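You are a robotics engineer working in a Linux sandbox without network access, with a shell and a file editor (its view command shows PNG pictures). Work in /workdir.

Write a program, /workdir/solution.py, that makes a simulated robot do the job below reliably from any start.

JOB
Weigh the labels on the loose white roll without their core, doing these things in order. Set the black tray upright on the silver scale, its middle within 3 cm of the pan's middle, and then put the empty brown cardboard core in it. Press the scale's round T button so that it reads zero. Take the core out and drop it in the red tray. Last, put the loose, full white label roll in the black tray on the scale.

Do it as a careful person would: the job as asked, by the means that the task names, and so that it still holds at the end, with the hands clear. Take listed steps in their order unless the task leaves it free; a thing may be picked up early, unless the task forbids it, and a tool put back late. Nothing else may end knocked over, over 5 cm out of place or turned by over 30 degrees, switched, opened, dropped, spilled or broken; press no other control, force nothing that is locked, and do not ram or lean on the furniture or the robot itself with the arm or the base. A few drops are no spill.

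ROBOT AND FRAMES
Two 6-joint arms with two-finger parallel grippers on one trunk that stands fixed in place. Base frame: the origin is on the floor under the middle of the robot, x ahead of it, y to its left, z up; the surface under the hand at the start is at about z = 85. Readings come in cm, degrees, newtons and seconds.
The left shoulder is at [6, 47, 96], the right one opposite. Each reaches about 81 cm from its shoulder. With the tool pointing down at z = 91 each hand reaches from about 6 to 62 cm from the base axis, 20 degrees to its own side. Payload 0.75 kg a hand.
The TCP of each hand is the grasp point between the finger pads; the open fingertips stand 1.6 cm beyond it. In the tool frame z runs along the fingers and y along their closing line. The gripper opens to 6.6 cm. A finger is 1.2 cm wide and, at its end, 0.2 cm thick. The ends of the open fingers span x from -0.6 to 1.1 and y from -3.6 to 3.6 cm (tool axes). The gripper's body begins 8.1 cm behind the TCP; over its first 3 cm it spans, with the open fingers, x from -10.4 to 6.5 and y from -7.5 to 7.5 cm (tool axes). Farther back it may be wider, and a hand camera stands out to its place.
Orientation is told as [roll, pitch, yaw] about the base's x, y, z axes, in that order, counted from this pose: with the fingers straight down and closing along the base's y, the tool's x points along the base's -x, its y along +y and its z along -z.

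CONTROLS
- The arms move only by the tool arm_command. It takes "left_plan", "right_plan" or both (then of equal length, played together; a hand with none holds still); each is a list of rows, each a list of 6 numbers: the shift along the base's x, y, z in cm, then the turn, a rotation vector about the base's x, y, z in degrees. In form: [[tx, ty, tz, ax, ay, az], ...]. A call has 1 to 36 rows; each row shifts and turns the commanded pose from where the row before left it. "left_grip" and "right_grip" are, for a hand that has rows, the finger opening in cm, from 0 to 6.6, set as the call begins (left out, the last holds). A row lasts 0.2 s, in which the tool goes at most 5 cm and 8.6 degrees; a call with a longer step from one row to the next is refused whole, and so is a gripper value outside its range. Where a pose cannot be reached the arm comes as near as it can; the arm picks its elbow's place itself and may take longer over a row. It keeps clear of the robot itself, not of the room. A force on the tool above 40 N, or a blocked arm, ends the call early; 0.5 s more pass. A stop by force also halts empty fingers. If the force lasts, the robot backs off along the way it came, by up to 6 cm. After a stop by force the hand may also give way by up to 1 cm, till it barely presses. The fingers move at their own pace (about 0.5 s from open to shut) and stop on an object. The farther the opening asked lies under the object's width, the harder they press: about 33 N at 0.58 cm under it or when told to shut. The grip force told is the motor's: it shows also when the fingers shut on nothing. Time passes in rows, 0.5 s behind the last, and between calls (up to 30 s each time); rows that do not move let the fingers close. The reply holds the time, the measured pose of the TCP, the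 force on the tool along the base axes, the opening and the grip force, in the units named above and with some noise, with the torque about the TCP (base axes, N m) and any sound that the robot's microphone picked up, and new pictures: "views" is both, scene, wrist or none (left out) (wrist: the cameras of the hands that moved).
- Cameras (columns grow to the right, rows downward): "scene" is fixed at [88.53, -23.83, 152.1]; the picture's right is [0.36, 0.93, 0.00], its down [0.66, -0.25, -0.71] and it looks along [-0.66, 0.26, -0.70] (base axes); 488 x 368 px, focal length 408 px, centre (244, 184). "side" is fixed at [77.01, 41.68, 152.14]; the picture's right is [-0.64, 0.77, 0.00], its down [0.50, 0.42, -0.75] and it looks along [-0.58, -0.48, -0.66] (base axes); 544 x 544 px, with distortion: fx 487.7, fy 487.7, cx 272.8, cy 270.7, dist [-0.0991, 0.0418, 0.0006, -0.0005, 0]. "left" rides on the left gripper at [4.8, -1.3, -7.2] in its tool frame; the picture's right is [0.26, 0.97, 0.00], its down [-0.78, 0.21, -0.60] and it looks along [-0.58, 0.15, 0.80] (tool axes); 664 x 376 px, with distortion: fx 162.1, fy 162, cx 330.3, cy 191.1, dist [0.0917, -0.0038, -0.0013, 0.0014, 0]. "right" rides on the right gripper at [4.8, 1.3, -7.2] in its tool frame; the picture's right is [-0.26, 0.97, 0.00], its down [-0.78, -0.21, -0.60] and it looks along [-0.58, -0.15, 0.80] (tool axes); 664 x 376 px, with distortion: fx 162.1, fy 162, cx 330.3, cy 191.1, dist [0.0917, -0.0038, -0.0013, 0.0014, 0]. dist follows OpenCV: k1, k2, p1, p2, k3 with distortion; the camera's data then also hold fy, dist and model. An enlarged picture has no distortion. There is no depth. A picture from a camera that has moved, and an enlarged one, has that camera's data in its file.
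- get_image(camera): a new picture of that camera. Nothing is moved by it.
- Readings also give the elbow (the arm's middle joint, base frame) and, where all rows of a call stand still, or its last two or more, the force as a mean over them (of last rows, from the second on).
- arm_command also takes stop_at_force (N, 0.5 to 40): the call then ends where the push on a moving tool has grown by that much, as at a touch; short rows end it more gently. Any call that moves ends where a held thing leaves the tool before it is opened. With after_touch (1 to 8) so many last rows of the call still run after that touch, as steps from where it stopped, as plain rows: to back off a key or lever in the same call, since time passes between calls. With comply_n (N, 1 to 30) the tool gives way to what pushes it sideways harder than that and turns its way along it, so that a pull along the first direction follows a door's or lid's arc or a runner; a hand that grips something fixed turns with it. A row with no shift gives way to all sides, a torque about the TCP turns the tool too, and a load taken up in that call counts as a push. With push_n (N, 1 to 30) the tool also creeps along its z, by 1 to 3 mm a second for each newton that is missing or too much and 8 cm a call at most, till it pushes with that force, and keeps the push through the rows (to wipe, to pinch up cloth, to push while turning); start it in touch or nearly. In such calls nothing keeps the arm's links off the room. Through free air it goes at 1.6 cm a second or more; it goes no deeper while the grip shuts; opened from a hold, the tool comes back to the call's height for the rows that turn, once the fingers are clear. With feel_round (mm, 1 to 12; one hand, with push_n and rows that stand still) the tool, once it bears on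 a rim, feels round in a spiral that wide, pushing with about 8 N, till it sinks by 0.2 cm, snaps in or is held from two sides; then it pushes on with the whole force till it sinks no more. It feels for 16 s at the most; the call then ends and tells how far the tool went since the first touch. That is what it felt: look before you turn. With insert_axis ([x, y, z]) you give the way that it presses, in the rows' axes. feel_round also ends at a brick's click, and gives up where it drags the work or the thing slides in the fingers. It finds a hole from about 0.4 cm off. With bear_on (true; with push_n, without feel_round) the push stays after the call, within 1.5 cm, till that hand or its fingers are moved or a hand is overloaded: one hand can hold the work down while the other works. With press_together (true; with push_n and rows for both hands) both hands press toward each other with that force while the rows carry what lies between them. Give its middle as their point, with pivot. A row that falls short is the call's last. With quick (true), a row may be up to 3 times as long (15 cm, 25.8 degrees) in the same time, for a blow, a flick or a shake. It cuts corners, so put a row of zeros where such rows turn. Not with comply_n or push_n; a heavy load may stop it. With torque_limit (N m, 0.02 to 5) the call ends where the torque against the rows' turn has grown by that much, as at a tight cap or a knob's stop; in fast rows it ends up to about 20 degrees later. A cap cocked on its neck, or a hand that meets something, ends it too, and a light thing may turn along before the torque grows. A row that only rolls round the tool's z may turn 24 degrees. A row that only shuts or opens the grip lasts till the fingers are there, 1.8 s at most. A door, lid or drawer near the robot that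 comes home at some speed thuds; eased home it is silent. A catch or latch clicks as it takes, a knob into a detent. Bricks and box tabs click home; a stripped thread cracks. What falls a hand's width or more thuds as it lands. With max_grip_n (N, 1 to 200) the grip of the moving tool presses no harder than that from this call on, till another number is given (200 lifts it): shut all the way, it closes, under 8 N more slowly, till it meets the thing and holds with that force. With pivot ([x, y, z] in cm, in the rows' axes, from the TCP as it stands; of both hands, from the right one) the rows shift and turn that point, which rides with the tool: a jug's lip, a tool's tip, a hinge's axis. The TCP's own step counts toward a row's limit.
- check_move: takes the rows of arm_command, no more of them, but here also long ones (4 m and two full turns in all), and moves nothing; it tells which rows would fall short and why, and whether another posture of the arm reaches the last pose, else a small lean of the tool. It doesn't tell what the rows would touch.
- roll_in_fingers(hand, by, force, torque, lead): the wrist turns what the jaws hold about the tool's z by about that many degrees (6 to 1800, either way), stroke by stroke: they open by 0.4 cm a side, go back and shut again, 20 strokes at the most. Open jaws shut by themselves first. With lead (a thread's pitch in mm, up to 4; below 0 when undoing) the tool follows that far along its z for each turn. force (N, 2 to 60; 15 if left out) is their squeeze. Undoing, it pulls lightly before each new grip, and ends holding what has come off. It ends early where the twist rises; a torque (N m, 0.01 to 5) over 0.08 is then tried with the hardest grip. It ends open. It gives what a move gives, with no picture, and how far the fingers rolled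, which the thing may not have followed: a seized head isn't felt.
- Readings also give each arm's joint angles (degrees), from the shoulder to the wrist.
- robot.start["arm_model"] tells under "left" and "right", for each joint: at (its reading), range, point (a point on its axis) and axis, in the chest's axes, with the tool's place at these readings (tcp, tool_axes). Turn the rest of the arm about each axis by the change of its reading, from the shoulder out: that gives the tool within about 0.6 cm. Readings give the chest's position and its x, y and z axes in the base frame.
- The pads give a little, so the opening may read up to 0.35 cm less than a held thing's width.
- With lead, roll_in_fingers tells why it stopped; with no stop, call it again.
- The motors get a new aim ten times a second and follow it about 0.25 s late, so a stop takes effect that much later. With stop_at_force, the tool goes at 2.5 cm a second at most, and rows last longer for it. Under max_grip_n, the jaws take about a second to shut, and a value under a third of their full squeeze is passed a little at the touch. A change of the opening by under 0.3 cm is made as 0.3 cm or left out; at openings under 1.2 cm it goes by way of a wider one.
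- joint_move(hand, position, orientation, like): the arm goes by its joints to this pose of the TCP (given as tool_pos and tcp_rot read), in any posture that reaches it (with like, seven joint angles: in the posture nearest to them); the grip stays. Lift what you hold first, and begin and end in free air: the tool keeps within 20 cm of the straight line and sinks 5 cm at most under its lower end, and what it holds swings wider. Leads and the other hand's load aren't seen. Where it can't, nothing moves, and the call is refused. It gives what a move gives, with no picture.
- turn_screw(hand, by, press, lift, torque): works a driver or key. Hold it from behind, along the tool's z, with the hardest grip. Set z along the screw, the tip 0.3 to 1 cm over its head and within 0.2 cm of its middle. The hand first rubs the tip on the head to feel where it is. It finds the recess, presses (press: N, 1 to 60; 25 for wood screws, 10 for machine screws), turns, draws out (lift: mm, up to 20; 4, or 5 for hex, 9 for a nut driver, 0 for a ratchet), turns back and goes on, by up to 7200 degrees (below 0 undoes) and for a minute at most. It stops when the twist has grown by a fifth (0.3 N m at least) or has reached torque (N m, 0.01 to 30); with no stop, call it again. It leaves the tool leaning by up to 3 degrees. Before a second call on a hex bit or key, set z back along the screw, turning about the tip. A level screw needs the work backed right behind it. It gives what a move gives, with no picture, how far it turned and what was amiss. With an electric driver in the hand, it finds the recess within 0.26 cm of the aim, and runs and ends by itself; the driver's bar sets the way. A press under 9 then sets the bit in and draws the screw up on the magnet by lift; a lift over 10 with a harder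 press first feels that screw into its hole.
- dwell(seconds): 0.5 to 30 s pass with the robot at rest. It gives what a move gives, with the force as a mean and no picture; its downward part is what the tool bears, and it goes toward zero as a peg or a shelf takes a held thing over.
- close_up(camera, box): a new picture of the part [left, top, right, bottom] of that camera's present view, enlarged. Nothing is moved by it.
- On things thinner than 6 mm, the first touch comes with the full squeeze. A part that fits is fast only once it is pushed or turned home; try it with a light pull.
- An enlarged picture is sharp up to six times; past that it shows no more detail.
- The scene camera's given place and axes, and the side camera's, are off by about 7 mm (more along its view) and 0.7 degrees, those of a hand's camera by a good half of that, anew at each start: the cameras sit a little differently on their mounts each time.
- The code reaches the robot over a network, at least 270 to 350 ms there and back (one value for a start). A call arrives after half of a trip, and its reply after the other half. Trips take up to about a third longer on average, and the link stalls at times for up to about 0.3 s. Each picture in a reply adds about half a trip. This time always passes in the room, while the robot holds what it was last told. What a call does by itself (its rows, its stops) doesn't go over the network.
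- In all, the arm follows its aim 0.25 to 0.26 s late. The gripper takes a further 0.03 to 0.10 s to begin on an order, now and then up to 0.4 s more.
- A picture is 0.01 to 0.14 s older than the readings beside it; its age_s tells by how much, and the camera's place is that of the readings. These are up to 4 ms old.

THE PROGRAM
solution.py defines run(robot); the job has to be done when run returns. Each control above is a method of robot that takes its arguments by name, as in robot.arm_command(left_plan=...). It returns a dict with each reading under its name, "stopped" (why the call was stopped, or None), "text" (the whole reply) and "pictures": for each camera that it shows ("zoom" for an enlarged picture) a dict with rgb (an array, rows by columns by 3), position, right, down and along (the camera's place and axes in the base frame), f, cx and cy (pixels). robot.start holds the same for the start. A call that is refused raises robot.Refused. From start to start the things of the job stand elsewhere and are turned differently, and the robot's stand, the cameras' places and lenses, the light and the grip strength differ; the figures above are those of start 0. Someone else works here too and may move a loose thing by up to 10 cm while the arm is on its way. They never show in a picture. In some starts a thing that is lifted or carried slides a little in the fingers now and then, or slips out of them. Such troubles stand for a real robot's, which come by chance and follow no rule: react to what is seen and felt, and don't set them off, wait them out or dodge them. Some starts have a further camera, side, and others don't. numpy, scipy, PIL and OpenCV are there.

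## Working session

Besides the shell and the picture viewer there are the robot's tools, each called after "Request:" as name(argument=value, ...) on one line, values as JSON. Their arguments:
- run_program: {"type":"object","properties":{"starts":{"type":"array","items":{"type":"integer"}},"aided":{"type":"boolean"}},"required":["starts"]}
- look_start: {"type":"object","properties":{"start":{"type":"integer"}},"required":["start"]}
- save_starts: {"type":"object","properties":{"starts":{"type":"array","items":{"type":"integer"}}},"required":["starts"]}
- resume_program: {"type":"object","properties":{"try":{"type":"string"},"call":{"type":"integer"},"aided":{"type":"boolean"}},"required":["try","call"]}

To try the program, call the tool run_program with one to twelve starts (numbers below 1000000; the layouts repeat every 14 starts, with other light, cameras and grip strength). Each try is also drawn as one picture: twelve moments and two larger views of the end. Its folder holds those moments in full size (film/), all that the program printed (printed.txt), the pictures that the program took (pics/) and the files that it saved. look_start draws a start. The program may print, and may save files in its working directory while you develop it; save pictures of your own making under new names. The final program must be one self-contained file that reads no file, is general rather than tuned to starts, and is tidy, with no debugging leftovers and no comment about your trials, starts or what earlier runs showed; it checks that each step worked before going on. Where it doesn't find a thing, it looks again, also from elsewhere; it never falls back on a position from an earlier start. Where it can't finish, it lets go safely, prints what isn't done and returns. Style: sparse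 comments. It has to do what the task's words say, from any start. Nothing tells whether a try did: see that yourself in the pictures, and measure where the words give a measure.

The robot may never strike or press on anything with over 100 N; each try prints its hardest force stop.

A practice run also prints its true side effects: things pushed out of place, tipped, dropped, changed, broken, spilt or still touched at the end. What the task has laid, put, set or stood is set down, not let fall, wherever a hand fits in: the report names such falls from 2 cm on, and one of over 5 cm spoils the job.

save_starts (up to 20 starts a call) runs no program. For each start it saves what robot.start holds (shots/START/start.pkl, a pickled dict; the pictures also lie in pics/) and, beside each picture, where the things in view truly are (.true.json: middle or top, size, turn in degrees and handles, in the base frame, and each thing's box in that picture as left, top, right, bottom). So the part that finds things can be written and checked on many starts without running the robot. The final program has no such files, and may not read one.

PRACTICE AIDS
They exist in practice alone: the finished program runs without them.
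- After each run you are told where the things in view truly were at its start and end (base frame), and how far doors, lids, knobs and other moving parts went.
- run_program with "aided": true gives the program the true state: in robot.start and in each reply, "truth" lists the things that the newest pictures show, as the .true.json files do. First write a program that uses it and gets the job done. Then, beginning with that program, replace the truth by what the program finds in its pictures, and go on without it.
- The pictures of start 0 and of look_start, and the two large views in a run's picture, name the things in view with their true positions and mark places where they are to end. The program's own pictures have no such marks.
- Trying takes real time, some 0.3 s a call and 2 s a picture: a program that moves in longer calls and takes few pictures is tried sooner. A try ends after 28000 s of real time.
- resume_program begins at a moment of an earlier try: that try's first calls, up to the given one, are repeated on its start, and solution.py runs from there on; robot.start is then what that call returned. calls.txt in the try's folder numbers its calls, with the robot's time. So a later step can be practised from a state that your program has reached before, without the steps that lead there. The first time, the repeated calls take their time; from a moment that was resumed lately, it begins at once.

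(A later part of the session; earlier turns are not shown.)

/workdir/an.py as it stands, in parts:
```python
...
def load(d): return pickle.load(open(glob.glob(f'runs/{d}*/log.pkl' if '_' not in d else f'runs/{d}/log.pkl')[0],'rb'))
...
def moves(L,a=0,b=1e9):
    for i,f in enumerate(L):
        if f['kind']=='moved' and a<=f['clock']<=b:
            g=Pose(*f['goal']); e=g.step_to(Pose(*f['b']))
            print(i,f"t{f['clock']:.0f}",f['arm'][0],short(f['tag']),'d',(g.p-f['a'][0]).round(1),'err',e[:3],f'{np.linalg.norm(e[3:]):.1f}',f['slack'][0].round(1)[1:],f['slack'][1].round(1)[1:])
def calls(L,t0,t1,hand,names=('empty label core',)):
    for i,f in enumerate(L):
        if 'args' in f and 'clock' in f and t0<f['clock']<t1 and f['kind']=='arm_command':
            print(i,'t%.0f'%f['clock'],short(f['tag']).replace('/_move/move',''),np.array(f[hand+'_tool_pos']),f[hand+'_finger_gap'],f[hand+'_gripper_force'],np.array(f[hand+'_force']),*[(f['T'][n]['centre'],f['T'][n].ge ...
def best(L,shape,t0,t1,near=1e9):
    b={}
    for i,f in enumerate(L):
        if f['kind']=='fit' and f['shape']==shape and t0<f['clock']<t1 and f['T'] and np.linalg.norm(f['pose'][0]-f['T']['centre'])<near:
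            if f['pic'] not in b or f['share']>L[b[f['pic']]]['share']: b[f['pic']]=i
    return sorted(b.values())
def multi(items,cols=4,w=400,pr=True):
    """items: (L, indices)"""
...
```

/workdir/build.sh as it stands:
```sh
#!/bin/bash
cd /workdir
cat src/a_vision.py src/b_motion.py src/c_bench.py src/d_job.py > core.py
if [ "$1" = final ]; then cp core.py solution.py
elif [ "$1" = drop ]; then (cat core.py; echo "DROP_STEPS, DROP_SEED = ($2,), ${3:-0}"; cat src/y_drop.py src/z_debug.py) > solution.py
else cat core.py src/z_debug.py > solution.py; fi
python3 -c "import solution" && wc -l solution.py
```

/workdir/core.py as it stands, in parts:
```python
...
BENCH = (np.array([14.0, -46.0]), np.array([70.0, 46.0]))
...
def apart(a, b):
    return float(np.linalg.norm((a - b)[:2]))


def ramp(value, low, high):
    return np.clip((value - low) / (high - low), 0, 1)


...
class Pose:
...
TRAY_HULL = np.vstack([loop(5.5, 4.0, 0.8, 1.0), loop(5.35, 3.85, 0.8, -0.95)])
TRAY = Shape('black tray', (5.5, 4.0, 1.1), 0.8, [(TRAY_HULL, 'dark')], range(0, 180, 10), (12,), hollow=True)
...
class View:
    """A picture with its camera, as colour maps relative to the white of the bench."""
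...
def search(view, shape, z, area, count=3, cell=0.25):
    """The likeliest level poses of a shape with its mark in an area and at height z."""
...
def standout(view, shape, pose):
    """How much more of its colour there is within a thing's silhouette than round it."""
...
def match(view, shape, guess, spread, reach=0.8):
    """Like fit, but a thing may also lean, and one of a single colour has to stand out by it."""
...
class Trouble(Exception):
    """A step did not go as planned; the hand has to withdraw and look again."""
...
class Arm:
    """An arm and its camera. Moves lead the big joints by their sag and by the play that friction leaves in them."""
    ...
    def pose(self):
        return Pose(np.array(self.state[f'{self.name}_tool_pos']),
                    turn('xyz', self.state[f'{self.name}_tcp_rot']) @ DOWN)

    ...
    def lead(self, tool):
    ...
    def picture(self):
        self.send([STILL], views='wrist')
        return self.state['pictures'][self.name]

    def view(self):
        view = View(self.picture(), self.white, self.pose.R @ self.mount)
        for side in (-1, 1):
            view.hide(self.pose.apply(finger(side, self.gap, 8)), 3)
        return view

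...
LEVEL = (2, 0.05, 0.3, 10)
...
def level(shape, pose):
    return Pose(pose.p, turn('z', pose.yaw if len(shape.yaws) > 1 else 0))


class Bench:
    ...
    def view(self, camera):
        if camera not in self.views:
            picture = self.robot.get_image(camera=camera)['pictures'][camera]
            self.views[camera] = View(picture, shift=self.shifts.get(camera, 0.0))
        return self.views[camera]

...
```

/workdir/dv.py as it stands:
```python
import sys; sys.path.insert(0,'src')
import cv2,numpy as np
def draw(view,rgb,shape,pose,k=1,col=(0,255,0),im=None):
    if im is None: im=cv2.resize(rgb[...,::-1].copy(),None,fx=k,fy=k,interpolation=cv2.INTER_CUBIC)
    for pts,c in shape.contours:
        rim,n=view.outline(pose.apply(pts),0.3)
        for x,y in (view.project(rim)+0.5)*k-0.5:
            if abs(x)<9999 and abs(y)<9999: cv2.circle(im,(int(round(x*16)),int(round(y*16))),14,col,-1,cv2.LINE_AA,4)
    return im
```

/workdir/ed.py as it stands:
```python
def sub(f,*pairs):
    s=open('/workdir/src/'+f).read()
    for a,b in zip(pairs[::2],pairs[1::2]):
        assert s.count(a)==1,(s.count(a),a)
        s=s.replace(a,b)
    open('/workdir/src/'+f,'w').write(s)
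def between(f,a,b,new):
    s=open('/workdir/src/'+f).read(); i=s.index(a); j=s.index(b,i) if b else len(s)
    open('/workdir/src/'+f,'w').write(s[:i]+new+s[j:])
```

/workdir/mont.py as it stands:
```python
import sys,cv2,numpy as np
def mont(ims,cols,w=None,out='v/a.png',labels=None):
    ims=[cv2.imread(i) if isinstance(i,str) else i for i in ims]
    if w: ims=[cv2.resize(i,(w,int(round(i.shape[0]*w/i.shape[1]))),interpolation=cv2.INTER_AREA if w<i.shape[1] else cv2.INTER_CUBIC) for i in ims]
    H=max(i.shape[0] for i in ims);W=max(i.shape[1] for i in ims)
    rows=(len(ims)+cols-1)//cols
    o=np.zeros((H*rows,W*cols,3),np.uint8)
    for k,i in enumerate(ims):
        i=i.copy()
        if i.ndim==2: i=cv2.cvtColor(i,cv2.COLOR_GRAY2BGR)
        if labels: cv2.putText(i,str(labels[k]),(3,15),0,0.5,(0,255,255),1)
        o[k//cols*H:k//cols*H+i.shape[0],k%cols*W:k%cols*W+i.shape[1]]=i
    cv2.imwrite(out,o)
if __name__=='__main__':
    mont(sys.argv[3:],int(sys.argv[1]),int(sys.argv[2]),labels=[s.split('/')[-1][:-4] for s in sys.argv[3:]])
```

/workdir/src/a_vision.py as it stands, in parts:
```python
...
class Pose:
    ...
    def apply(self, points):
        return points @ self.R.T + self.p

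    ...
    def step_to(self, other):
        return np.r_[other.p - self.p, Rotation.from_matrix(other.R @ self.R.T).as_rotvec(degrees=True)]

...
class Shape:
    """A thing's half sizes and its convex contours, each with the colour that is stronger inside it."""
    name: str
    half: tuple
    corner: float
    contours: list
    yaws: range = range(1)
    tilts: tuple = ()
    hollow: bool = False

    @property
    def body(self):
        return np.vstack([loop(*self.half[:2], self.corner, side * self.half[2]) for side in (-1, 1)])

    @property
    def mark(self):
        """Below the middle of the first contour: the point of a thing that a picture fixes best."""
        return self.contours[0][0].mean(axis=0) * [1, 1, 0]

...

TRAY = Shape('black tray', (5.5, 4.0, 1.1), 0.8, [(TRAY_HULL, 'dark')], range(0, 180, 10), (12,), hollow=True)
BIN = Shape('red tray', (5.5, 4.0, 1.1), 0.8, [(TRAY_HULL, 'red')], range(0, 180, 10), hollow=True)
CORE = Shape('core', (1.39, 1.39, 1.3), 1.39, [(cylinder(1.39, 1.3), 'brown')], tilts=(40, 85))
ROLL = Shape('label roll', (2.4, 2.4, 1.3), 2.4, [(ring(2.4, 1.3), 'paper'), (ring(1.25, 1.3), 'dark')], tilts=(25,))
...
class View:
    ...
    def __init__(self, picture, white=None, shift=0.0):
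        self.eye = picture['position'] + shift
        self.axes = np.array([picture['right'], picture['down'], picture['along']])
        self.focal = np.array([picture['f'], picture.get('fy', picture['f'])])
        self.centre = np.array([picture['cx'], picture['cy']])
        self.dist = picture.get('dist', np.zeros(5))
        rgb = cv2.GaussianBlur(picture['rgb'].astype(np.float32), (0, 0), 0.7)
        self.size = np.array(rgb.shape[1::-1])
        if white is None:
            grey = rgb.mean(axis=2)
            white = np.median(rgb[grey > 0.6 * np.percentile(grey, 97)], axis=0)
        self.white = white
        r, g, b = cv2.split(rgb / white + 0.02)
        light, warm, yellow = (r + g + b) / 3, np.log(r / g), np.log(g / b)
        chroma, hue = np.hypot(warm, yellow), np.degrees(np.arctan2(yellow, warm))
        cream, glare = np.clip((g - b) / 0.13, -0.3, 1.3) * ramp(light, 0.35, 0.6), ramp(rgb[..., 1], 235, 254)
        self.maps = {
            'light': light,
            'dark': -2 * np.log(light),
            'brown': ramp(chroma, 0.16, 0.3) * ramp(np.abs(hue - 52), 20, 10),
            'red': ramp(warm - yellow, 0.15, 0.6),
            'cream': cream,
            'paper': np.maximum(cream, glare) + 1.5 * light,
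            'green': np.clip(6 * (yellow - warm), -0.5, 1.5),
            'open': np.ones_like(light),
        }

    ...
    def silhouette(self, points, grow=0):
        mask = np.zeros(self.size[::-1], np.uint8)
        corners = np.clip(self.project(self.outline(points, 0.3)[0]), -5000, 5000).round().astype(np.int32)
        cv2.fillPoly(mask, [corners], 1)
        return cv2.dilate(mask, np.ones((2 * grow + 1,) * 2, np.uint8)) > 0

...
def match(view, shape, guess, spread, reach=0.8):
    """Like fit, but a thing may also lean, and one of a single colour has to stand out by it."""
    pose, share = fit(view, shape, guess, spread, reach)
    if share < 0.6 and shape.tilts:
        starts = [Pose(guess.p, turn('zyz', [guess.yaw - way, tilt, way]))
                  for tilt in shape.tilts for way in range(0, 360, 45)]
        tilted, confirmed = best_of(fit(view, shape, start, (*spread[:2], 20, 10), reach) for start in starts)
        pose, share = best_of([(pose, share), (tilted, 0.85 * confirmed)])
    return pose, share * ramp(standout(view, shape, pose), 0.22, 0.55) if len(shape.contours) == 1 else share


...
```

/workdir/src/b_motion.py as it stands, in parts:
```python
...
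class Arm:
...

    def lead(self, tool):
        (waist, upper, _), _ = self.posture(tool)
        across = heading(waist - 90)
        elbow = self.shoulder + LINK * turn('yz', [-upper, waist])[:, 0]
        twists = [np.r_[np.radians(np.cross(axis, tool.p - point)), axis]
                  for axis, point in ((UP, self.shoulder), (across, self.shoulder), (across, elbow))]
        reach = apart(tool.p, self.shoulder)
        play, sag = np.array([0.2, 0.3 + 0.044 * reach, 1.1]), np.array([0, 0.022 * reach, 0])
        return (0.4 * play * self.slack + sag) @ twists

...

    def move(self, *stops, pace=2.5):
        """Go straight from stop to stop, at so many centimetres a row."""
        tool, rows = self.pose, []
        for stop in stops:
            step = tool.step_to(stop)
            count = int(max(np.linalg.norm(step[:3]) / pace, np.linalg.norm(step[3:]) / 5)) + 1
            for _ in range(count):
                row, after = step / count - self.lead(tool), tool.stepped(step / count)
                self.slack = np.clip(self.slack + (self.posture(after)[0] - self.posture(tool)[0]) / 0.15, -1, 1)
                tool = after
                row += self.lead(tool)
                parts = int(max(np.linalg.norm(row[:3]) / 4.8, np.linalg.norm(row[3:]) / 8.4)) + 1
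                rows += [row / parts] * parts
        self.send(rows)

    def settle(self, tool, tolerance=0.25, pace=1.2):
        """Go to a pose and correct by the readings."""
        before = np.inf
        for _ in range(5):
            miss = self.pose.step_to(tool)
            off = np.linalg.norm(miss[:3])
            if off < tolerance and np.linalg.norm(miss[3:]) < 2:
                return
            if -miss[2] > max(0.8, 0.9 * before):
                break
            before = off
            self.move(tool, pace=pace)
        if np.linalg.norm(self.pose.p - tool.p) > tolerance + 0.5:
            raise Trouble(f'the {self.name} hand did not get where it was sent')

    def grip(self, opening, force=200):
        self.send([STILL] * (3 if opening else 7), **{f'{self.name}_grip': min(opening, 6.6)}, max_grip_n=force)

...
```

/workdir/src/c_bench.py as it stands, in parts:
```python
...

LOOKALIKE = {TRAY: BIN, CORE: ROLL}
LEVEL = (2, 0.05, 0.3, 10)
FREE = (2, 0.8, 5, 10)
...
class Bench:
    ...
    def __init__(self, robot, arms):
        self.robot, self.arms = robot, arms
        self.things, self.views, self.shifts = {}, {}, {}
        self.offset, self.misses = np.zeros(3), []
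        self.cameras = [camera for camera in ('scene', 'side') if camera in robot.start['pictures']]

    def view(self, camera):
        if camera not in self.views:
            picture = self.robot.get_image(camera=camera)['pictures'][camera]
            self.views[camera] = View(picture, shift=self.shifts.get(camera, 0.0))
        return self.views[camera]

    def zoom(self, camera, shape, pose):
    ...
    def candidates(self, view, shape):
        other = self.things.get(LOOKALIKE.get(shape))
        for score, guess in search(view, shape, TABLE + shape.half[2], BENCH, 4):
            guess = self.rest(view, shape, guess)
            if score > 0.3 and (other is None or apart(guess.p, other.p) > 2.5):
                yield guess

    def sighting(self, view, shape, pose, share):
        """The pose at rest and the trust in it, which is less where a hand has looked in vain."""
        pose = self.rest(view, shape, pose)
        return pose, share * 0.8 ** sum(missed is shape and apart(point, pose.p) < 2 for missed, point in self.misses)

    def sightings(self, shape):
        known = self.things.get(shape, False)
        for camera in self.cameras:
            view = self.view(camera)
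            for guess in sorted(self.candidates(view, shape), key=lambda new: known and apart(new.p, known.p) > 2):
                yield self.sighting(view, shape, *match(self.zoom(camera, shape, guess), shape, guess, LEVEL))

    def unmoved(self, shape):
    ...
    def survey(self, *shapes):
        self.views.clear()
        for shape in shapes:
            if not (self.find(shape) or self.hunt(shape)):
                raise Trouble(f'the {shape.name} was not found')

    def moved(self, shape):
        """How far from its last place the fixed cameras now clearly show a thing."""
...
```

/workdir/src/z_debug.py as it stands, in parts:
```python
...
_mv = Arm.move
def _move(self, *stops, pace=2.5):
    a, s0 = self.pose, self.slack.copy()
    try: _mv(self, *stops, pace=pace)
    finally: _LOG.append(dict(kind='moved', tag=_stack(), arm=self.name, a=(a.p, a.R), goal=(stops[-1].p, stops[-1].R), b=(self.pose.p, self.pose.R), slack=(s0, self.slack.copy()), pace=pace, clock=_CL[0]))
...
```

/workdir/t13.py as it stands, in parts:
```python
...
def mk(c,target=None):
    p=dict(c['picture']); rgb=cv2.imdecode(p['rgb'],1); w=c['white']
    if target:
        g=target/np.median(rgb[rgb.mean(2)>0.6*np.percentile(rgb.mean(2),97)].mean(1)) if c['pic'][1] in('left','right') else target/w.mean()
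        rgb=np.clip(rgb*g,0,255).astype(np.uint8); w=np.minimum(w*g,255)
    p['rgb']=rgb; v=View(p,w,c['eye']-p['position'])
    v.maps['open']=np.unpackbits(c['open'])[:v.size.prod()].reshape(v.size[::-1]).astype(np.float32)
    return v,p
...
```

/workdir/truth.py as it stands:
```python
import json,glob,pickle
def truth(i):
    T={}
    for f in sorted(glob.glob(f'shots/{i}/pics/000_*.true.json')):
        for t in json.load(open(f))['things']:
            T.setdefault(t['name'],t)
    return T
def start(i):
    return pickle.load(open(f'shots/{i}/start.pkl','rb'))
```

View /workdir/v/a.png

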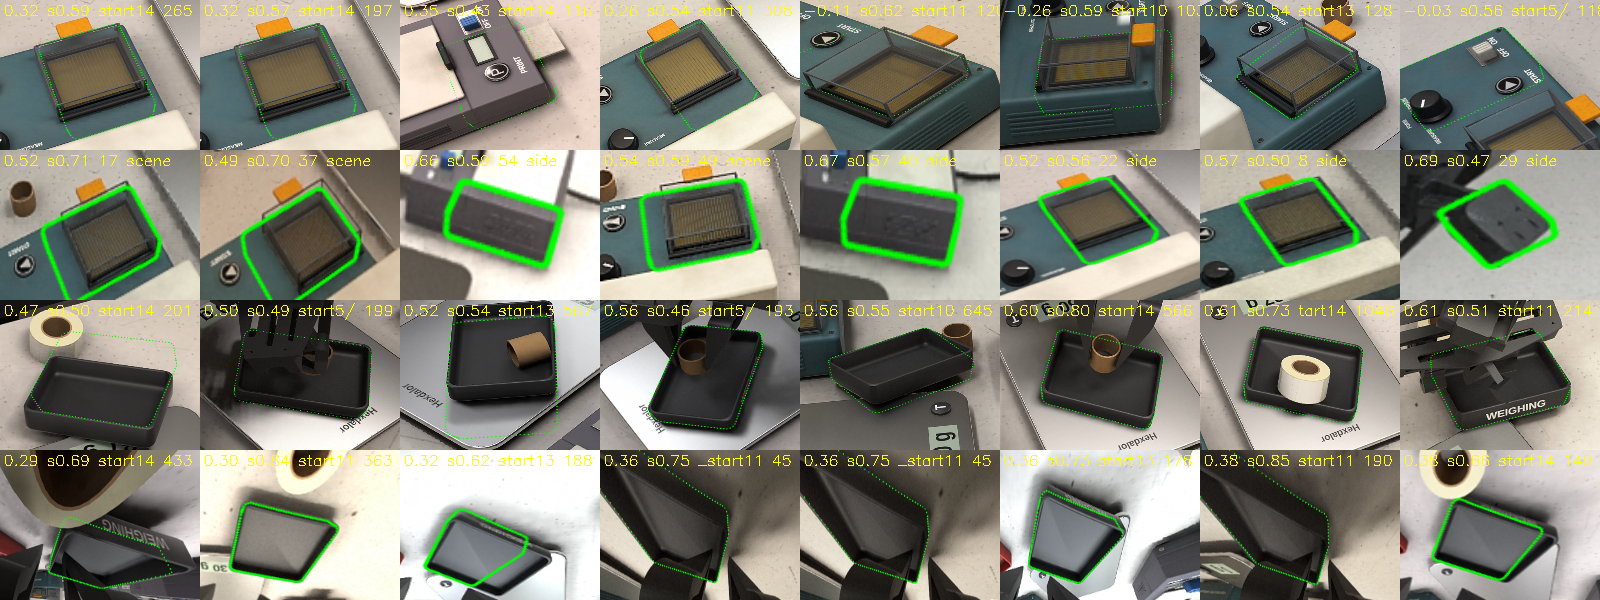

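```bash
cd /workdir; cat > t18.py <<'E'
from t13 import *
from truth import *
import core
_i=View.__init__
LO,HI=float(sys.argv[1]),float(sys.argv[2])
def init(self,picture,white=None,shift=0.0):
    _i(self,picture,white,shift)
    rgb=cv2.GaussianBlur(picture['rgb'].astype(np.float32),(0,0),0.7)
    r,g,b=cv2.split(rgb/self.white+0.02); ch=np.hypot(np.log(r/g),np.log(g/b))
    self.maps['black']=self.maps['dark']*ramp(ch,HI,LO)
View.__init__=init
TRAY.contours=[(TRAY_HULL,'black')]
def shot(i):
    s=start(i); T=truth(i); c=np.array(T['weighing tray']['centre']); o=[]
    for cam in('scene','side'):
        v=View(s['pictures'][cam])
        for k,(sc,g) in enumerate(search(v,TRAY,86.1,BENCH,4)):
            if sc<0.3: continue
            P,sh=match(v,TRAY,g,LEVEL); o.append((i,cam=='side',apart(P.p,c)<5,k,sc,sh,standout(v,TRAY,P)))
    return o
def logged(d):
    L=pickle.load(open(d,'rb')); b={}; o=[]
    for i,f in enumerate(L):
        if f['kind']=='fit' and f['shape']=='black tray' and f['T'] and f['share']>0.42 and 'unmoved' not in f['tag']:
            if f['pic'] not in b or f['share']>L[b[f['pic']]]['share']: b[f['pic']]=i
    for i in b.values():
        f=L[i]; v,p=view(L,f); P=Pose(*f['pose']); good=apart(P.p,np.array(f['T']['centre']))<5
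        Q,sh=match(v,TRAY,P if good else level(TRAY,P),f['spread'])
        o.append((f['pic'][1] in('left','right'),good,f['share'],sh,standout(v,TRAY,Q),np.linalg.norm(Q.p-P.p)))
    return o
if __name__=='__main__':
    with Pool(2) as P:
        R=np.array(sum(P.map(shot,range(60)),[]),float); g=R[:,2]>0
        print('shots true',g.sum(),'rank>0',(R[g,3]>0).sum(),np.percentile(R[g,4:],[0,3,50],axis=0).T.round(2).tolist(),'\n false',(~g).sum(),np.percentile(R[~g,4:],[50,97,100],axis=0).T.round(2).tolist(),(R[~g,5]>0.42).sum())
        R=np.array(sum(P.map(logged,sorted(glob.glob('runs/01*/log.pkl'))),[]),float)
        for w in (0,1):
            for t in (1,0):
                m=(R[:,0]==w)&(R[:,1]==t); print('wrist' if w else 'fixed',bool(t),m.sum(),'old,new,standout,shift',np.percentile(R[m,2:],[0,3,50] if t else [50,97,100],axis=0).T.round(2).tolist(), 'shift97',np.percentile(R[m,5],97).round(2))
E
for a in "0.12 0.25" "0.2 0.4"; do echo $a; python3 t18.py $a; done
```

```text
0.12 0.25
shots true 157 rank>0 37 [[0.45, 0.48, 0.96], [0.32, 0.36, 0.69], [1.62, 1.8, 2.44]] 
 false 323 [[0.57, 0.76, 0.81], [0.43, 0.65, 0.75], [0.78, 1.69, 2.25]] 172
fixed True 103 old,new,standout,shift [[0.46, 0.5, 0.76], [0.46, 0.5, 0.74], [1.44, 1.64, 2.23], [0.0, 0.0, 0.02]] shift97 0.31
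fixed False 71 old,new,standout,shift [[0.56, 0.67, 0.67], [0.41, 0.71, 0.72], [0.54, 1.06, 1.32], [0.25, 1.06, 2.47]] shift97 1.06
wrist True 167 old,new,standout,shift [[0.46, 0.54, 0.77], [0.46, 0.54, 0.78], [1.32, 1.37, 2.11], [0.0, 0.0, 0.03]] shift97 0.81
wrist False 2 old,new,standout,shift [[0.5, 0.55, 0.55], [0.27, 0.52, 0.54], [0.79, 1.56, 1.61], [0.68, 0.72, 0.73]] shift97 0.72
0.2 0.4
shots true 140 rank>0 20 [[0.47, 0.51, 0.96], [0.33, 0.38, 0.71], [1.56, 1.73, 2.49]] 
 false 340 [[0.61, 0.82, 0.88], [0.46, 0.63, 0.77], [0.88, 1.76, 2.36]] 221
fixed True 103 old,new,standout,shift [[0.46, 0.5, 0.76], [0.48, 0.5, 0.74], [1.46, 1.64, 2.22], [0.0, 0.0, 0.01]] shift97 0.4
fixed False 71 old,new,standout,shift [[0.56, 0.67, 0.67], [0.52, 0.63, 0.67], [0.76, 1.34, 1.36], [0.17, 0.79, 1.3]] shift97 0.79
wrist True 167 old,new,standout,shift [[0.46, 0.54, 0.77], [0.46, 0.54, 0.78], [1.11, 1.36, 2.11], [0.0, 0.0, 0.01]] shift97 0.78
wrist False 2 old,new,standout,shift [[0.5, 0.55, 0.55], [0.27, 0.52, 0.54], [0.81, 1.57, 1.61], [0.67, 0.72, 0.73]] shift97 0.72
```

```bash
cd /workdir; python3 - <<'E'
from ed import *
sub('a_vision.py',"""    tilts: tuple = ()
    hollow: bool = False
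""","""    tilts: tuple = ()
    hollow: bool = False
    contrast: tuple = (0.22, 0.55)
""",
"TRAY = Shape('black tray', (5.5, 4.0, 1.1), 0.8, [(TRAY_HULL, 'dark')], range(0, 180, 10), (12,), hollow=True)",
"""TRAY = Shape('black tray', (5.5, 4.0, 1.1), 0.8, [(TRAY_HULL, 'black')], range(0, 180, 10), (12,), hollow=True,
             contrast=(0.8, 1.35))""",
"""            'dark': -2 * np.log(light),
""","""            'dark': -2 * np.log(light),
            'black': -2 * np.log(light) * ramp(chroma, 0.25, 0.12),
""",
"""    return pose, share * ramp(standout(view, shape, pose), 0.22, 0.55) if len(shape.contours) == 1 else share""",
"""    return pose, share * ramp(standout(view, shape, pose), *shape.contrast) if len(shape.contours) == 1 else share""")
E
./build.sh; python3 - <<'E'
from t13 import *
I=[];lab=[]
for k,c in enumerate(C):
    if c['shape']=='red tray':
        v,p=mk(c); P=Pose(*c['pose']); s=standout(v,BIN,P)
        if s<0.55:
            print(c['run'],c['pic'][1],c['tag'][-25:],round(c['share'],2),round(s,2),v.white.round(0))
            im=draw(v,p['rgb'],BIN,P,1); I.append(cv2.resize(im,(300,200))); lab.append(f'{s:.2f}')
mont(I[:10],5,300,out='v/a.png',labels=lab[:10])
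E
```

```text
1020 solution.py
011_start10 zoom prepare/register 0.61 0.36 [181. 174. 164.]
012_start10 zoom prepare/register 0.61 0.35 [181. 174. 164.]
012_start13 zoom oved/find/sightings/match 0.52 0.43 [204. 198. 192.]
012_start13 right discard/bring/spot/match 0.0 0.44 [211. 197. 190.]
012_start13 zoom rvey/find/sightings/match 0.44 0.4 [205. 199. 193.]
012_start13 zoom rvey/find/sightings/match 0.55 0.17 [210. 193. 168.]
012_start13 right rogress/survey/hunt/match 0.51 0.36 [211. 197. 190.]
012_start13 right rogress/survey/hunt/match 0.66 0.37 [211. 197. 190.]
013_start10 zoom prepare/register 0.61 0.35 [181. 174. 164.]
```

View /workdir/v/a.png

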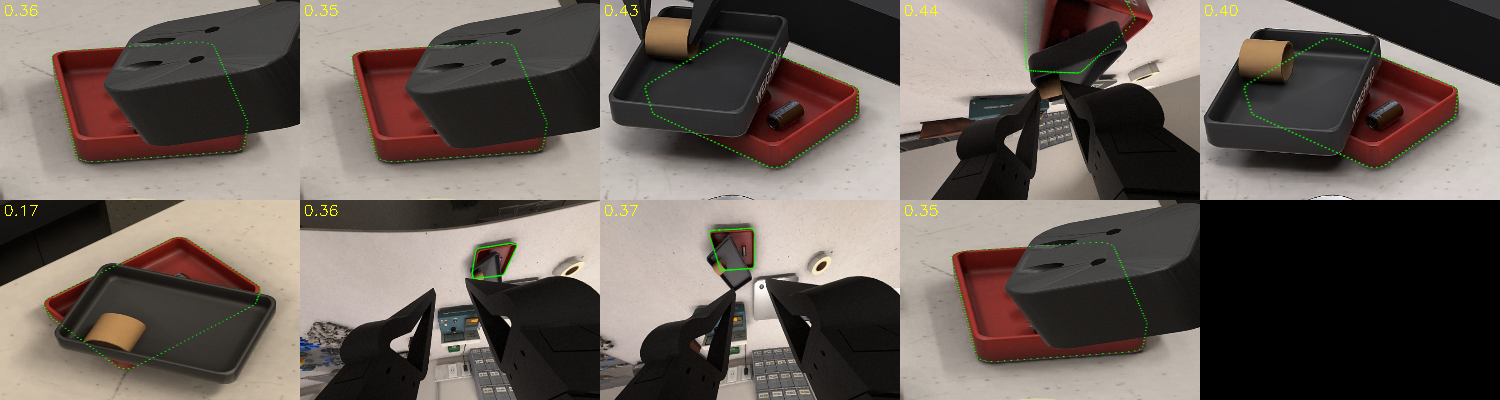

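```bash
cd /workdir; python3 - <<'E'
from ed import *
sub('c_bench.py',"LOOKALIKE = {TRAY: BIN, CORE: ROLL}\n","",
"""        self.offset, self.misses = np.zeros(3), []
""","""        self.origins, self.first_views = {}, {}
        self.offset, self.misses = np.zeros(3), []
""",
"""        return self.views[camera]
""","""            self.first_views.setdefault(camera, self.views[camera])
        return self.views[camera]
""",
"""        other = self.things.get(LOOKALIKE.get(shape))
""","""        lookalike = self.things.get(ROLL) if shape is CORE else None
""",
"(other is None or apart(guess.p, other.p) > 2.5)","(lookalike is None or apart(guess.p, lookalike.p) > 2.5)",
"""        return pose, share * 0.8 ** sum(missed is shape and apart(point, pose.p) < 2 for missed, point in self.misses)
""","""        misses = sum(missed is shape and apart(point, pose.p) < 2 for missed, point in self.misses)
        return pose, share * 0.8 ** min(misses, 3)

    def plausible(self, camera, shape, pose):
        \"\"\"A thing can be far from its first place only where the picture has since gained its colour.\"\"\"
        view, (points, colour) = self.view(camera), shape.contours[-1]
        gain = (view.maps[colour] - self.first_views[camera].maps[colour])[view.silhouette(pose.apply(points))]
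        return apart(self.origins.get(shape, pose).p, pose.p) < 2 * shape.half[0] or gain.sum() > 0.2 * gain.size
""",
"""                yield self.sighting(view, shape, *match(self.zoom(camera, shape, guess), shape, guess, LEVEL))
""","""                pose, share = self.sighting(view, shape, *match(self.zoom(camera, shape, guess), shape, guess, LEVEL))
                yield pose, share if self.plausible(camera, shape, pose) else share / 2
""",
"""                raise Trouble(f'the {shape.name} was not found')
""","""                raise Trouble(f'the {shape.name} was not found')
            self.origins.setdefault(shape, self.things[shape])
""")
E
./build.sh; cut -c1-150 runs/013_start14/printed.txt | head -50;  python3 - <<'E'
from an import *
L=load('013_start14')
moves(L,215,240)
E
```

```text
1030 solution.py
Next: set the black tray on the scale
  plan black tray left az -45 lean 35 twist 5 tilt 0 off [0. 0. 0.] t 6.6
  FORCED DROP black tray scale 1.6 t 44.8
Trouble: forced drop
Next: set the black tray on the scale
  plan black tray left az -42 lean 35 twist -8 tilt 0 off [-0.41 -0.59 -0.15] t 50.8
Trouble: the black tray is not where it was expected
Next: set the black tray on the scale
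  plan black tray right az 0 lean 35 twist 30 tilt 0 off [-0.41 -0.59 -0.15] t 76.2
Trouble: the black tray is not where it was expected
Next: set the black tray on the scale
  plan black tray right az 0 lean 35 twist 40 tilt 0 off [-0.41 -0.59 -0.15] t 92.1
Trouble: the black tray is not where it was expected
Next: set the black tray on the scale
  plan black tray left az -42 lean 35 twist -8 tilt 0 off [-0.41 -0.59 -0.15] t 107.5
Next: put the core in the black tray
  plan core right az 45 lean 35 twist -5 tilt 0 off [-0.41 -0.59 -0.15] t 153.4
  FORCED DROP core scale -0.1 t 188.6
Trouble: forced drop
Next: put the core in the black tray
  plan core left az 0 lean 28 twist -40 tilt 0 off [ 1.02 -0.75 -0.03] t 194.7
Trouble: the left hand did not get where it was sent
Next: zero the scale
Next: drop the core in the red tray
  plan core left az -45 lean 35 twist -5 tilt 0 off [ 0.13 -1.24 -0.38] t 276.6
  FORCED DROP core red tray 0.6 t 308.6
Trouble: forced drop
Next: drop the core in the red tray
  plan core right az 60 lean 21 twist -20 tilt 74 off [ 0.01 -1.    0.25] t 314.9
Next: put the label roll in the black tray
  plan label roll left az -45 lean 35 twist -5 tilt 0 off [ 0.01 -1.    0.25] t 358.7
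  FORCED DROP label roll black tray -0.8 t 389.3
Trouble: forced drop
Next: put the label roll in the black tray
  plan label roll left az -15 lean 48 twist -35 tilt 20 off [-0.3  -1.34  0.13] t 395.6
Next: put the label roll in the black tray
  plan label roll left az -15 lean 48 twist -35 tilt 18 off [-0.3  -1.34  0.13] t 448.2
Trouble: the label roll is not where it was expected
Next: put the label roll in the black tray
  plan label roll left az -45 lean 48 twist -5 tilt 18 off [-0.3  -1.34  0.13] t 468.1
Trouble: the label roll is not where it was expected
Trouble: the label roll was not found
Trouble: the label roll was not found
Trouble: the label roll was not found
Trouble: the label roll was not found
Trouble: the label roll was not found
Trouble: the label roll was not found
Not done: put the label roll in the black tray
cpu 129 clock 775 calls 501
565 t216 l pick/H/settle d [ 1.1  0.3 -3.3] err [-0.43  0.1   0.03] 0.5 [1. 1.] [-1. -1.]
567 t217 l pick/H/settle d [ 0.4 -0.1 -0. ] err [ 0.1  -0.11 -0.04] 0.3 [-1. -1.] [-1.  1.]
571 t219 l pick/settle d [-0.3  0.1  0.1] err [ 0.12  0.23 -0.26] 0.4 [-1.  1.] [ 1. -1.]
573 t220 l pick/settle d [-0.1 -0.2  0.3] err [ 0.27 -0.13  0.56] 0.6 [ 1. -1.] [1. 1.]
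575 t221 l pick/settle d [-0.3  0.1 -0.6] err [-0.07  0.06 -0.13] 0.3 [1. 1.] [ 1. -1.]
578 t226 l _drop_carry/carry/settle d [0.1 0.  2.7] err [ 0.05 -0.3  -0.38] 0.0 [ 1. -1.] [1. 1.]
580 t230 l _drop_carry/carry d [12.4  1.1  1.9] err [-0.06  0.09  0.19] 1.3 [1. 1.] [-1.  1.]
586 t234 l settle d [-0.3 -0.2 -1.4] err [-0.    0.26 -0.28] 0.9 [-1.  1.] [ 1. -1.]
588 t235 l settle d [ 0.  -0.3  0.3] err [ 0.08 -0.09  0.55] 0.6 [ 1. -1.] [ 1.  -0.1]
590 t236 l settle d [-0.1  0.1 -0.5] err [-0.08  0.02 -0.51] 0.3 [ 1.  -0.1] [ 0.3 -1. ]
592 t237 l settle d [ 0.1 -0.   0.5] err [ 0.11 -0.12  0.7 ] 0.7 [ 0.3 -1. ] [0.8 1. ]
594 t238 l settle d [-0.1  0.1 -0.7] err [-0.23  0.14 -0.92] 0.8 [0.8 1. ] [ 0.1 -1. ]
596 t239 l withdraw/set_down d [ 0.   0.  -1.9] err [-0.03 -0.04 -0.08] 0.3 [ 0.1 -1. ] [-1. -1.]
```

```bash
cd /workdir; cat > t19.py <<'E'
from an import *
from truth import start
class R_: start=start(0)
A={n:Arm(R_,n) for n in('left','right')}
def unit(arm,tool,sl):
    arm.slack=np.array(sl,float); a=arm.lead(tool); arm.slack=np.zeros(3); return (a-arm.lead(tool))[:3]/0.4
ALL=[]
for d in sorted(glob.glob(sys.argv[1]+'*/log.pkl')):
    L=pickle.load(open(d,'rb')); out=d[5:17]
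    for n,arm in A.items():
        X=[];Y=[];k=[]
        for f in L:
            if f['kind']=='moved' and f['arm']==n and 'settle' in f['tag']:
                g=Pose(*f['goal']); ds=f['slack'][1]-f['slack'][0]
                if np.linalg.norm(g.p-f['a'][0])<4:
                    X.append(np.stack([unit(arm,g,ds*e) for e in np.eye(3)],1)); Y.append(f['b'][0]-g.p); k.append(np.linalg.norm(g.p-f['a'][0])<1.2)
        if len(X)>8:
            X=np.array(X);Y=np.array(Y);k=np.array(k)
            c=np.linalg.lstsq(X.reshape(-1,3),Y.ravel(),rcond=None)[0]; s=X.sum(2)
            one=lambda m:0.4-(s[m]*Y[m]).sum()/(s[m]**2).sum()
            out+=f' | {n[0]} n{len(X)} joints {0.4-c} short {one(k):.2f} long {one(~k):.2f} rms {np.sqrt((Y**2).sum(1).mean()):.2f}->{np.sqrt(((Y-X@c)**2).sum(1).mean()):.2f}'
    print(out)
E
python3 t19.py runs/01 | grep -v 012_
```

```text
010_start2/l | l n19 joints [0.63 0.45 0.45] short 0.45 long 0.45 rms 0.29->0.21 | r n12 joints [1.   0.47 0.42] short 0.43 long 0.46 rms 0.36->0.29
010_start3/l | l n18 joints [0.71 0.45 0.5 ] short 0.43 long 0.45 rms 0.36->0.28 | r n10 joints [0.54 0.45 0.45] short 0.44 long 0.45 rms 0.30->0.23
010_start5/l | l n21 joints [0.59 0.46 0.25] short 0.37 long 0.47 rms 0.61->0.54 | r n28 joints [0.46 0.42 0.26] short 0.34 long 0.42 rms 0.36->0.30
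010_start6/l | r n23 joints [0.84 0.47 0.46] short 0.45 long 0.47 rms 0.38->0.26
010_start7/l | l n21 joints [0.79 0.44 0.33] short 0.43 long 0.42 rms 0.30->0.26 | r n12 joints [0.57 0.46 0.35] short 0.40 long 0.44 rms 0.38->0.34
010_start8/l | l n29 joints [0.6  0.44 0.43] short 0.40 long 0.44 rms 0.27->0.22 | r n14 joints [0.69 0.5  0.29] short 0.35 long 0.45 rms 0.43->0.34
011_start10/ | l n50 joints [0.42 0.44 0.33] short 0.43 long 0.42 rms 0.33->0.30
011_start11/ | l n26 joints [0.61 0.47 0.48] short 0.47 long 0.47 rms 0.64->0.59 | r n29 joints [0.68 0.39 0.41] short 0.39 long 0.40 rms 0.23->0.23
011_start13/ | l n84 joints [1.21 0.75 0.28] short 0.02 long 0.80 rms 3.03->2.99
011_start14/ | l n53 joints [0.84 0.42 0.47] short 0.43 long 0.42 rms 1.77->1.77 | r n26 joints [0.8  0.45 0.33] short 0.44 long 0.43 rms 0.33->0.26
013_start10/ | l n36 joints [0.63 0.46 0.35] short 0.42 long 0.46 rms 0.32->0.27 | r n12 joints [0.7  0.4  0.42] short 0.39 long 0.41 rms 0.13->0.13
013_start11/ | l n19 joints [0.37 0.42 0.28] short 0.40 long 0.40 rms 0.24->0.18 | r n15 joints [0.89 0.41 0.42] short 0.41 long 0.41 rms 0.19->0.18
013_start13/ | l n22 joints [0.56 0.39 0.31] short 0.38 long 0.37 rms 0.24->0.21
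013_start14/ | l n35 joints [0.86 0.4  0.23] short 0.34 long 0.42 rms 0.38->0.29 | r n15 joints [0.64 0.45 0.32] short 0.44 long 0.31 rms 0.23->0.17
```

```bash
cd /workdir; python3 - <<'E'
from ed import *
sub('b_motion.py',"    def lead(self, tool):","    def lead(self, tool, looseness):",
"""        play, sag = np.array([0.2, 0.3 + 0.044 * reach, 1.1]), np.array([0, 0.022 * reach, 0])
        return (0.4 * play * self.slack + sag) @ twists""","""        play, sag = np.array([0.12, 0.125 + 0.0185 * reach, 0.42]), np.array([0, 0.022 * reach, 0])
        return (looseness * play * self.slack + sag) @ twists""",
"def move(self, *stops, pace=2.5):","def move(self, *stops, pace=2.5, looseness=1.0):",
"step / count - self.lead(tool),","step / count - self.lead(tool, looseness),",
"row += self.lead(tool)","row += self.lead(tool, looseness)")
between('b_motion.py','    def settle(','    def grip(','''    def settle(self, tool, tolerance=0.25, pace=1.2):
        """Go to a pose and correct by the readings, reckoning with less play after an overshoot."""
        before, looseness = np.full(3, 100.0), 1.0
        for _ in range(6):
            miss, twist = np.split(self.pose.step_to(tool), 2)
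            if np.linalg.norm(miss) < tolerance and np.linalg.norm(twist) < 2:
                return
            if -miss[2] > max(0.8, 0.9 * np.linalg.norm(before)) and miss @ before > 0:
                break
            if miss @ before < -0.7 * before @ before:
                looseness *= 0.7
            before = miss
            self.move(tool, pace=pace, looseness=looseness)
        if np.linalg.norm(self.pose.p - tool.p) > tolerance + 0.5:
            raise Trouble(f'the {self.name} hand did not get where it was sent')

''')
sub('z_debug.py',"def _move(self, *stops, pace=2.5):","def _move(self, *stops, pace=2.5, looseness=1.0):","_mv(self, *stops, pace=pace)","_mv(self, *stops, pace=pace, looseness=looseness)")
E
./build.sh; python3 - <<'E'
from an import *
L=load('013_start14')
calls(L,412,446,'left',('spare label roll',))
multi([(L,best(L,'label roll',390,450,5)[:8])],4,400,pr=False)
E
```

```text
1031 solution.py
1038 t412 pick/H [ 38.41   1.35 102.91] 6.6 0.1 [-5.9 14.7 -0.5] ([44.2, 0.0, 89.1], 90)
1040 t413 pick/H/view/picture [ 38.47   1.24 102.93] 6.6 0.0 [-5.2 14.9 -1. ] ([44.2, 0.0, 89.1], 90)
1059 t416 pick/H/settle [39.12  0.65 96.04] 6.6 0.1 [ 0.2 -2.8  5.7] ([44.2, 0.0, 89.1], 90)
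1061 t417 pick/H/view/picture [39.13  0.66 96.  ] 6.6 0.1 [-0.8 -1.7  6.1] ([44.2, 0.0, 89.1], 90)
1080 t420 pick/H/settle [41.33 -0.4  93.08] 6.6 0.1 [-7.6 14.1  1.1] ([44.2, 0.0, 89.1], 90)
1082 t421 pick/H/view/picture [41.37 -0.45 93.12] 6.6 0.1 [-7. 14.  1.] ([44.2, 0.0, 89.1], 90)
1086 t422 pick/H/view/picture [41.39 -0.47 93.13] 6.6 0.0 [-6.6 12.8  1.1] ([44.2, 0.0, 89.1], 90)
1088 t424 pick/H/settle [43.18 -0.48 90.04] 6.6 0.1 [-8.5 13.4  2.1] ([44.2, 0.0, 89.1], 90)
1090 t425 pick/view/picture [43.23 -0.52 90.01] 6.6 0.1 [-8.6 12.5  2.3] ([44.2, 0.0, 89.1], 90)
1100 t428 pick/grip [43.3  -0.57 90.01] 4.86 17.7 [-4.9 10.5  2.6] ([44.2, 0.0, 89.1], 90)
1101 t430 _drop_carry/carry/settle [43.36 -0.73 93.54] 4.86 16.8 [ 0.3 -0.2 -8.8] ([44.3, -0.2, 92.6], 90)
1103 t433 _drop_carry/carry [53.28  0.85 93.67] 4.86 17.8 [-16.4  12.1  -0.8] ([53.9, 0.9, 92.9], 90)
1107 t435 view/picture [53.33  0.81 93.67] 4.86 17.7 [-13.9  10.8  -0.2] ([54.0, 0.8, 92.9], 90)
1117 t436 settle [53.35  0.86 92.35] 4.86 17.9 [ 2.7 -1.6  5.3] ([54.0, 0.9, 91.6], 90)
1119 t438 set_down [53.57  0.6  90.14] 4.83 18.0 [-7.2  7.9  5.7] ([54.3, 0.6, 89.5], 90)
1121 t439 set_down [53.55  0.56 90.12] 4.79 18.2 [-5.   4.4  7. ] ([54.3, 0.5, 89.5], 90)
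1123 t442 set_down/release/grip [53.54  0.58 90.12] 5.81 0.0 [-3.9  3.2 -1.3] ([54.3, 0.6, 89.5], 90)
1124 t444 withdraw/park [52.23  1.95 92.52] 5.81 0.1 [ 15.3 -14.8  -5.4] ([54.3, 0.6, 89.5], 90)
1126 t445 withdraw/park [ 49.31   5.48 100.48] 5.81 0.1 [ 12.9 -12.1  -1.9] ([54.3, 0.6, 89.5], 90)
```

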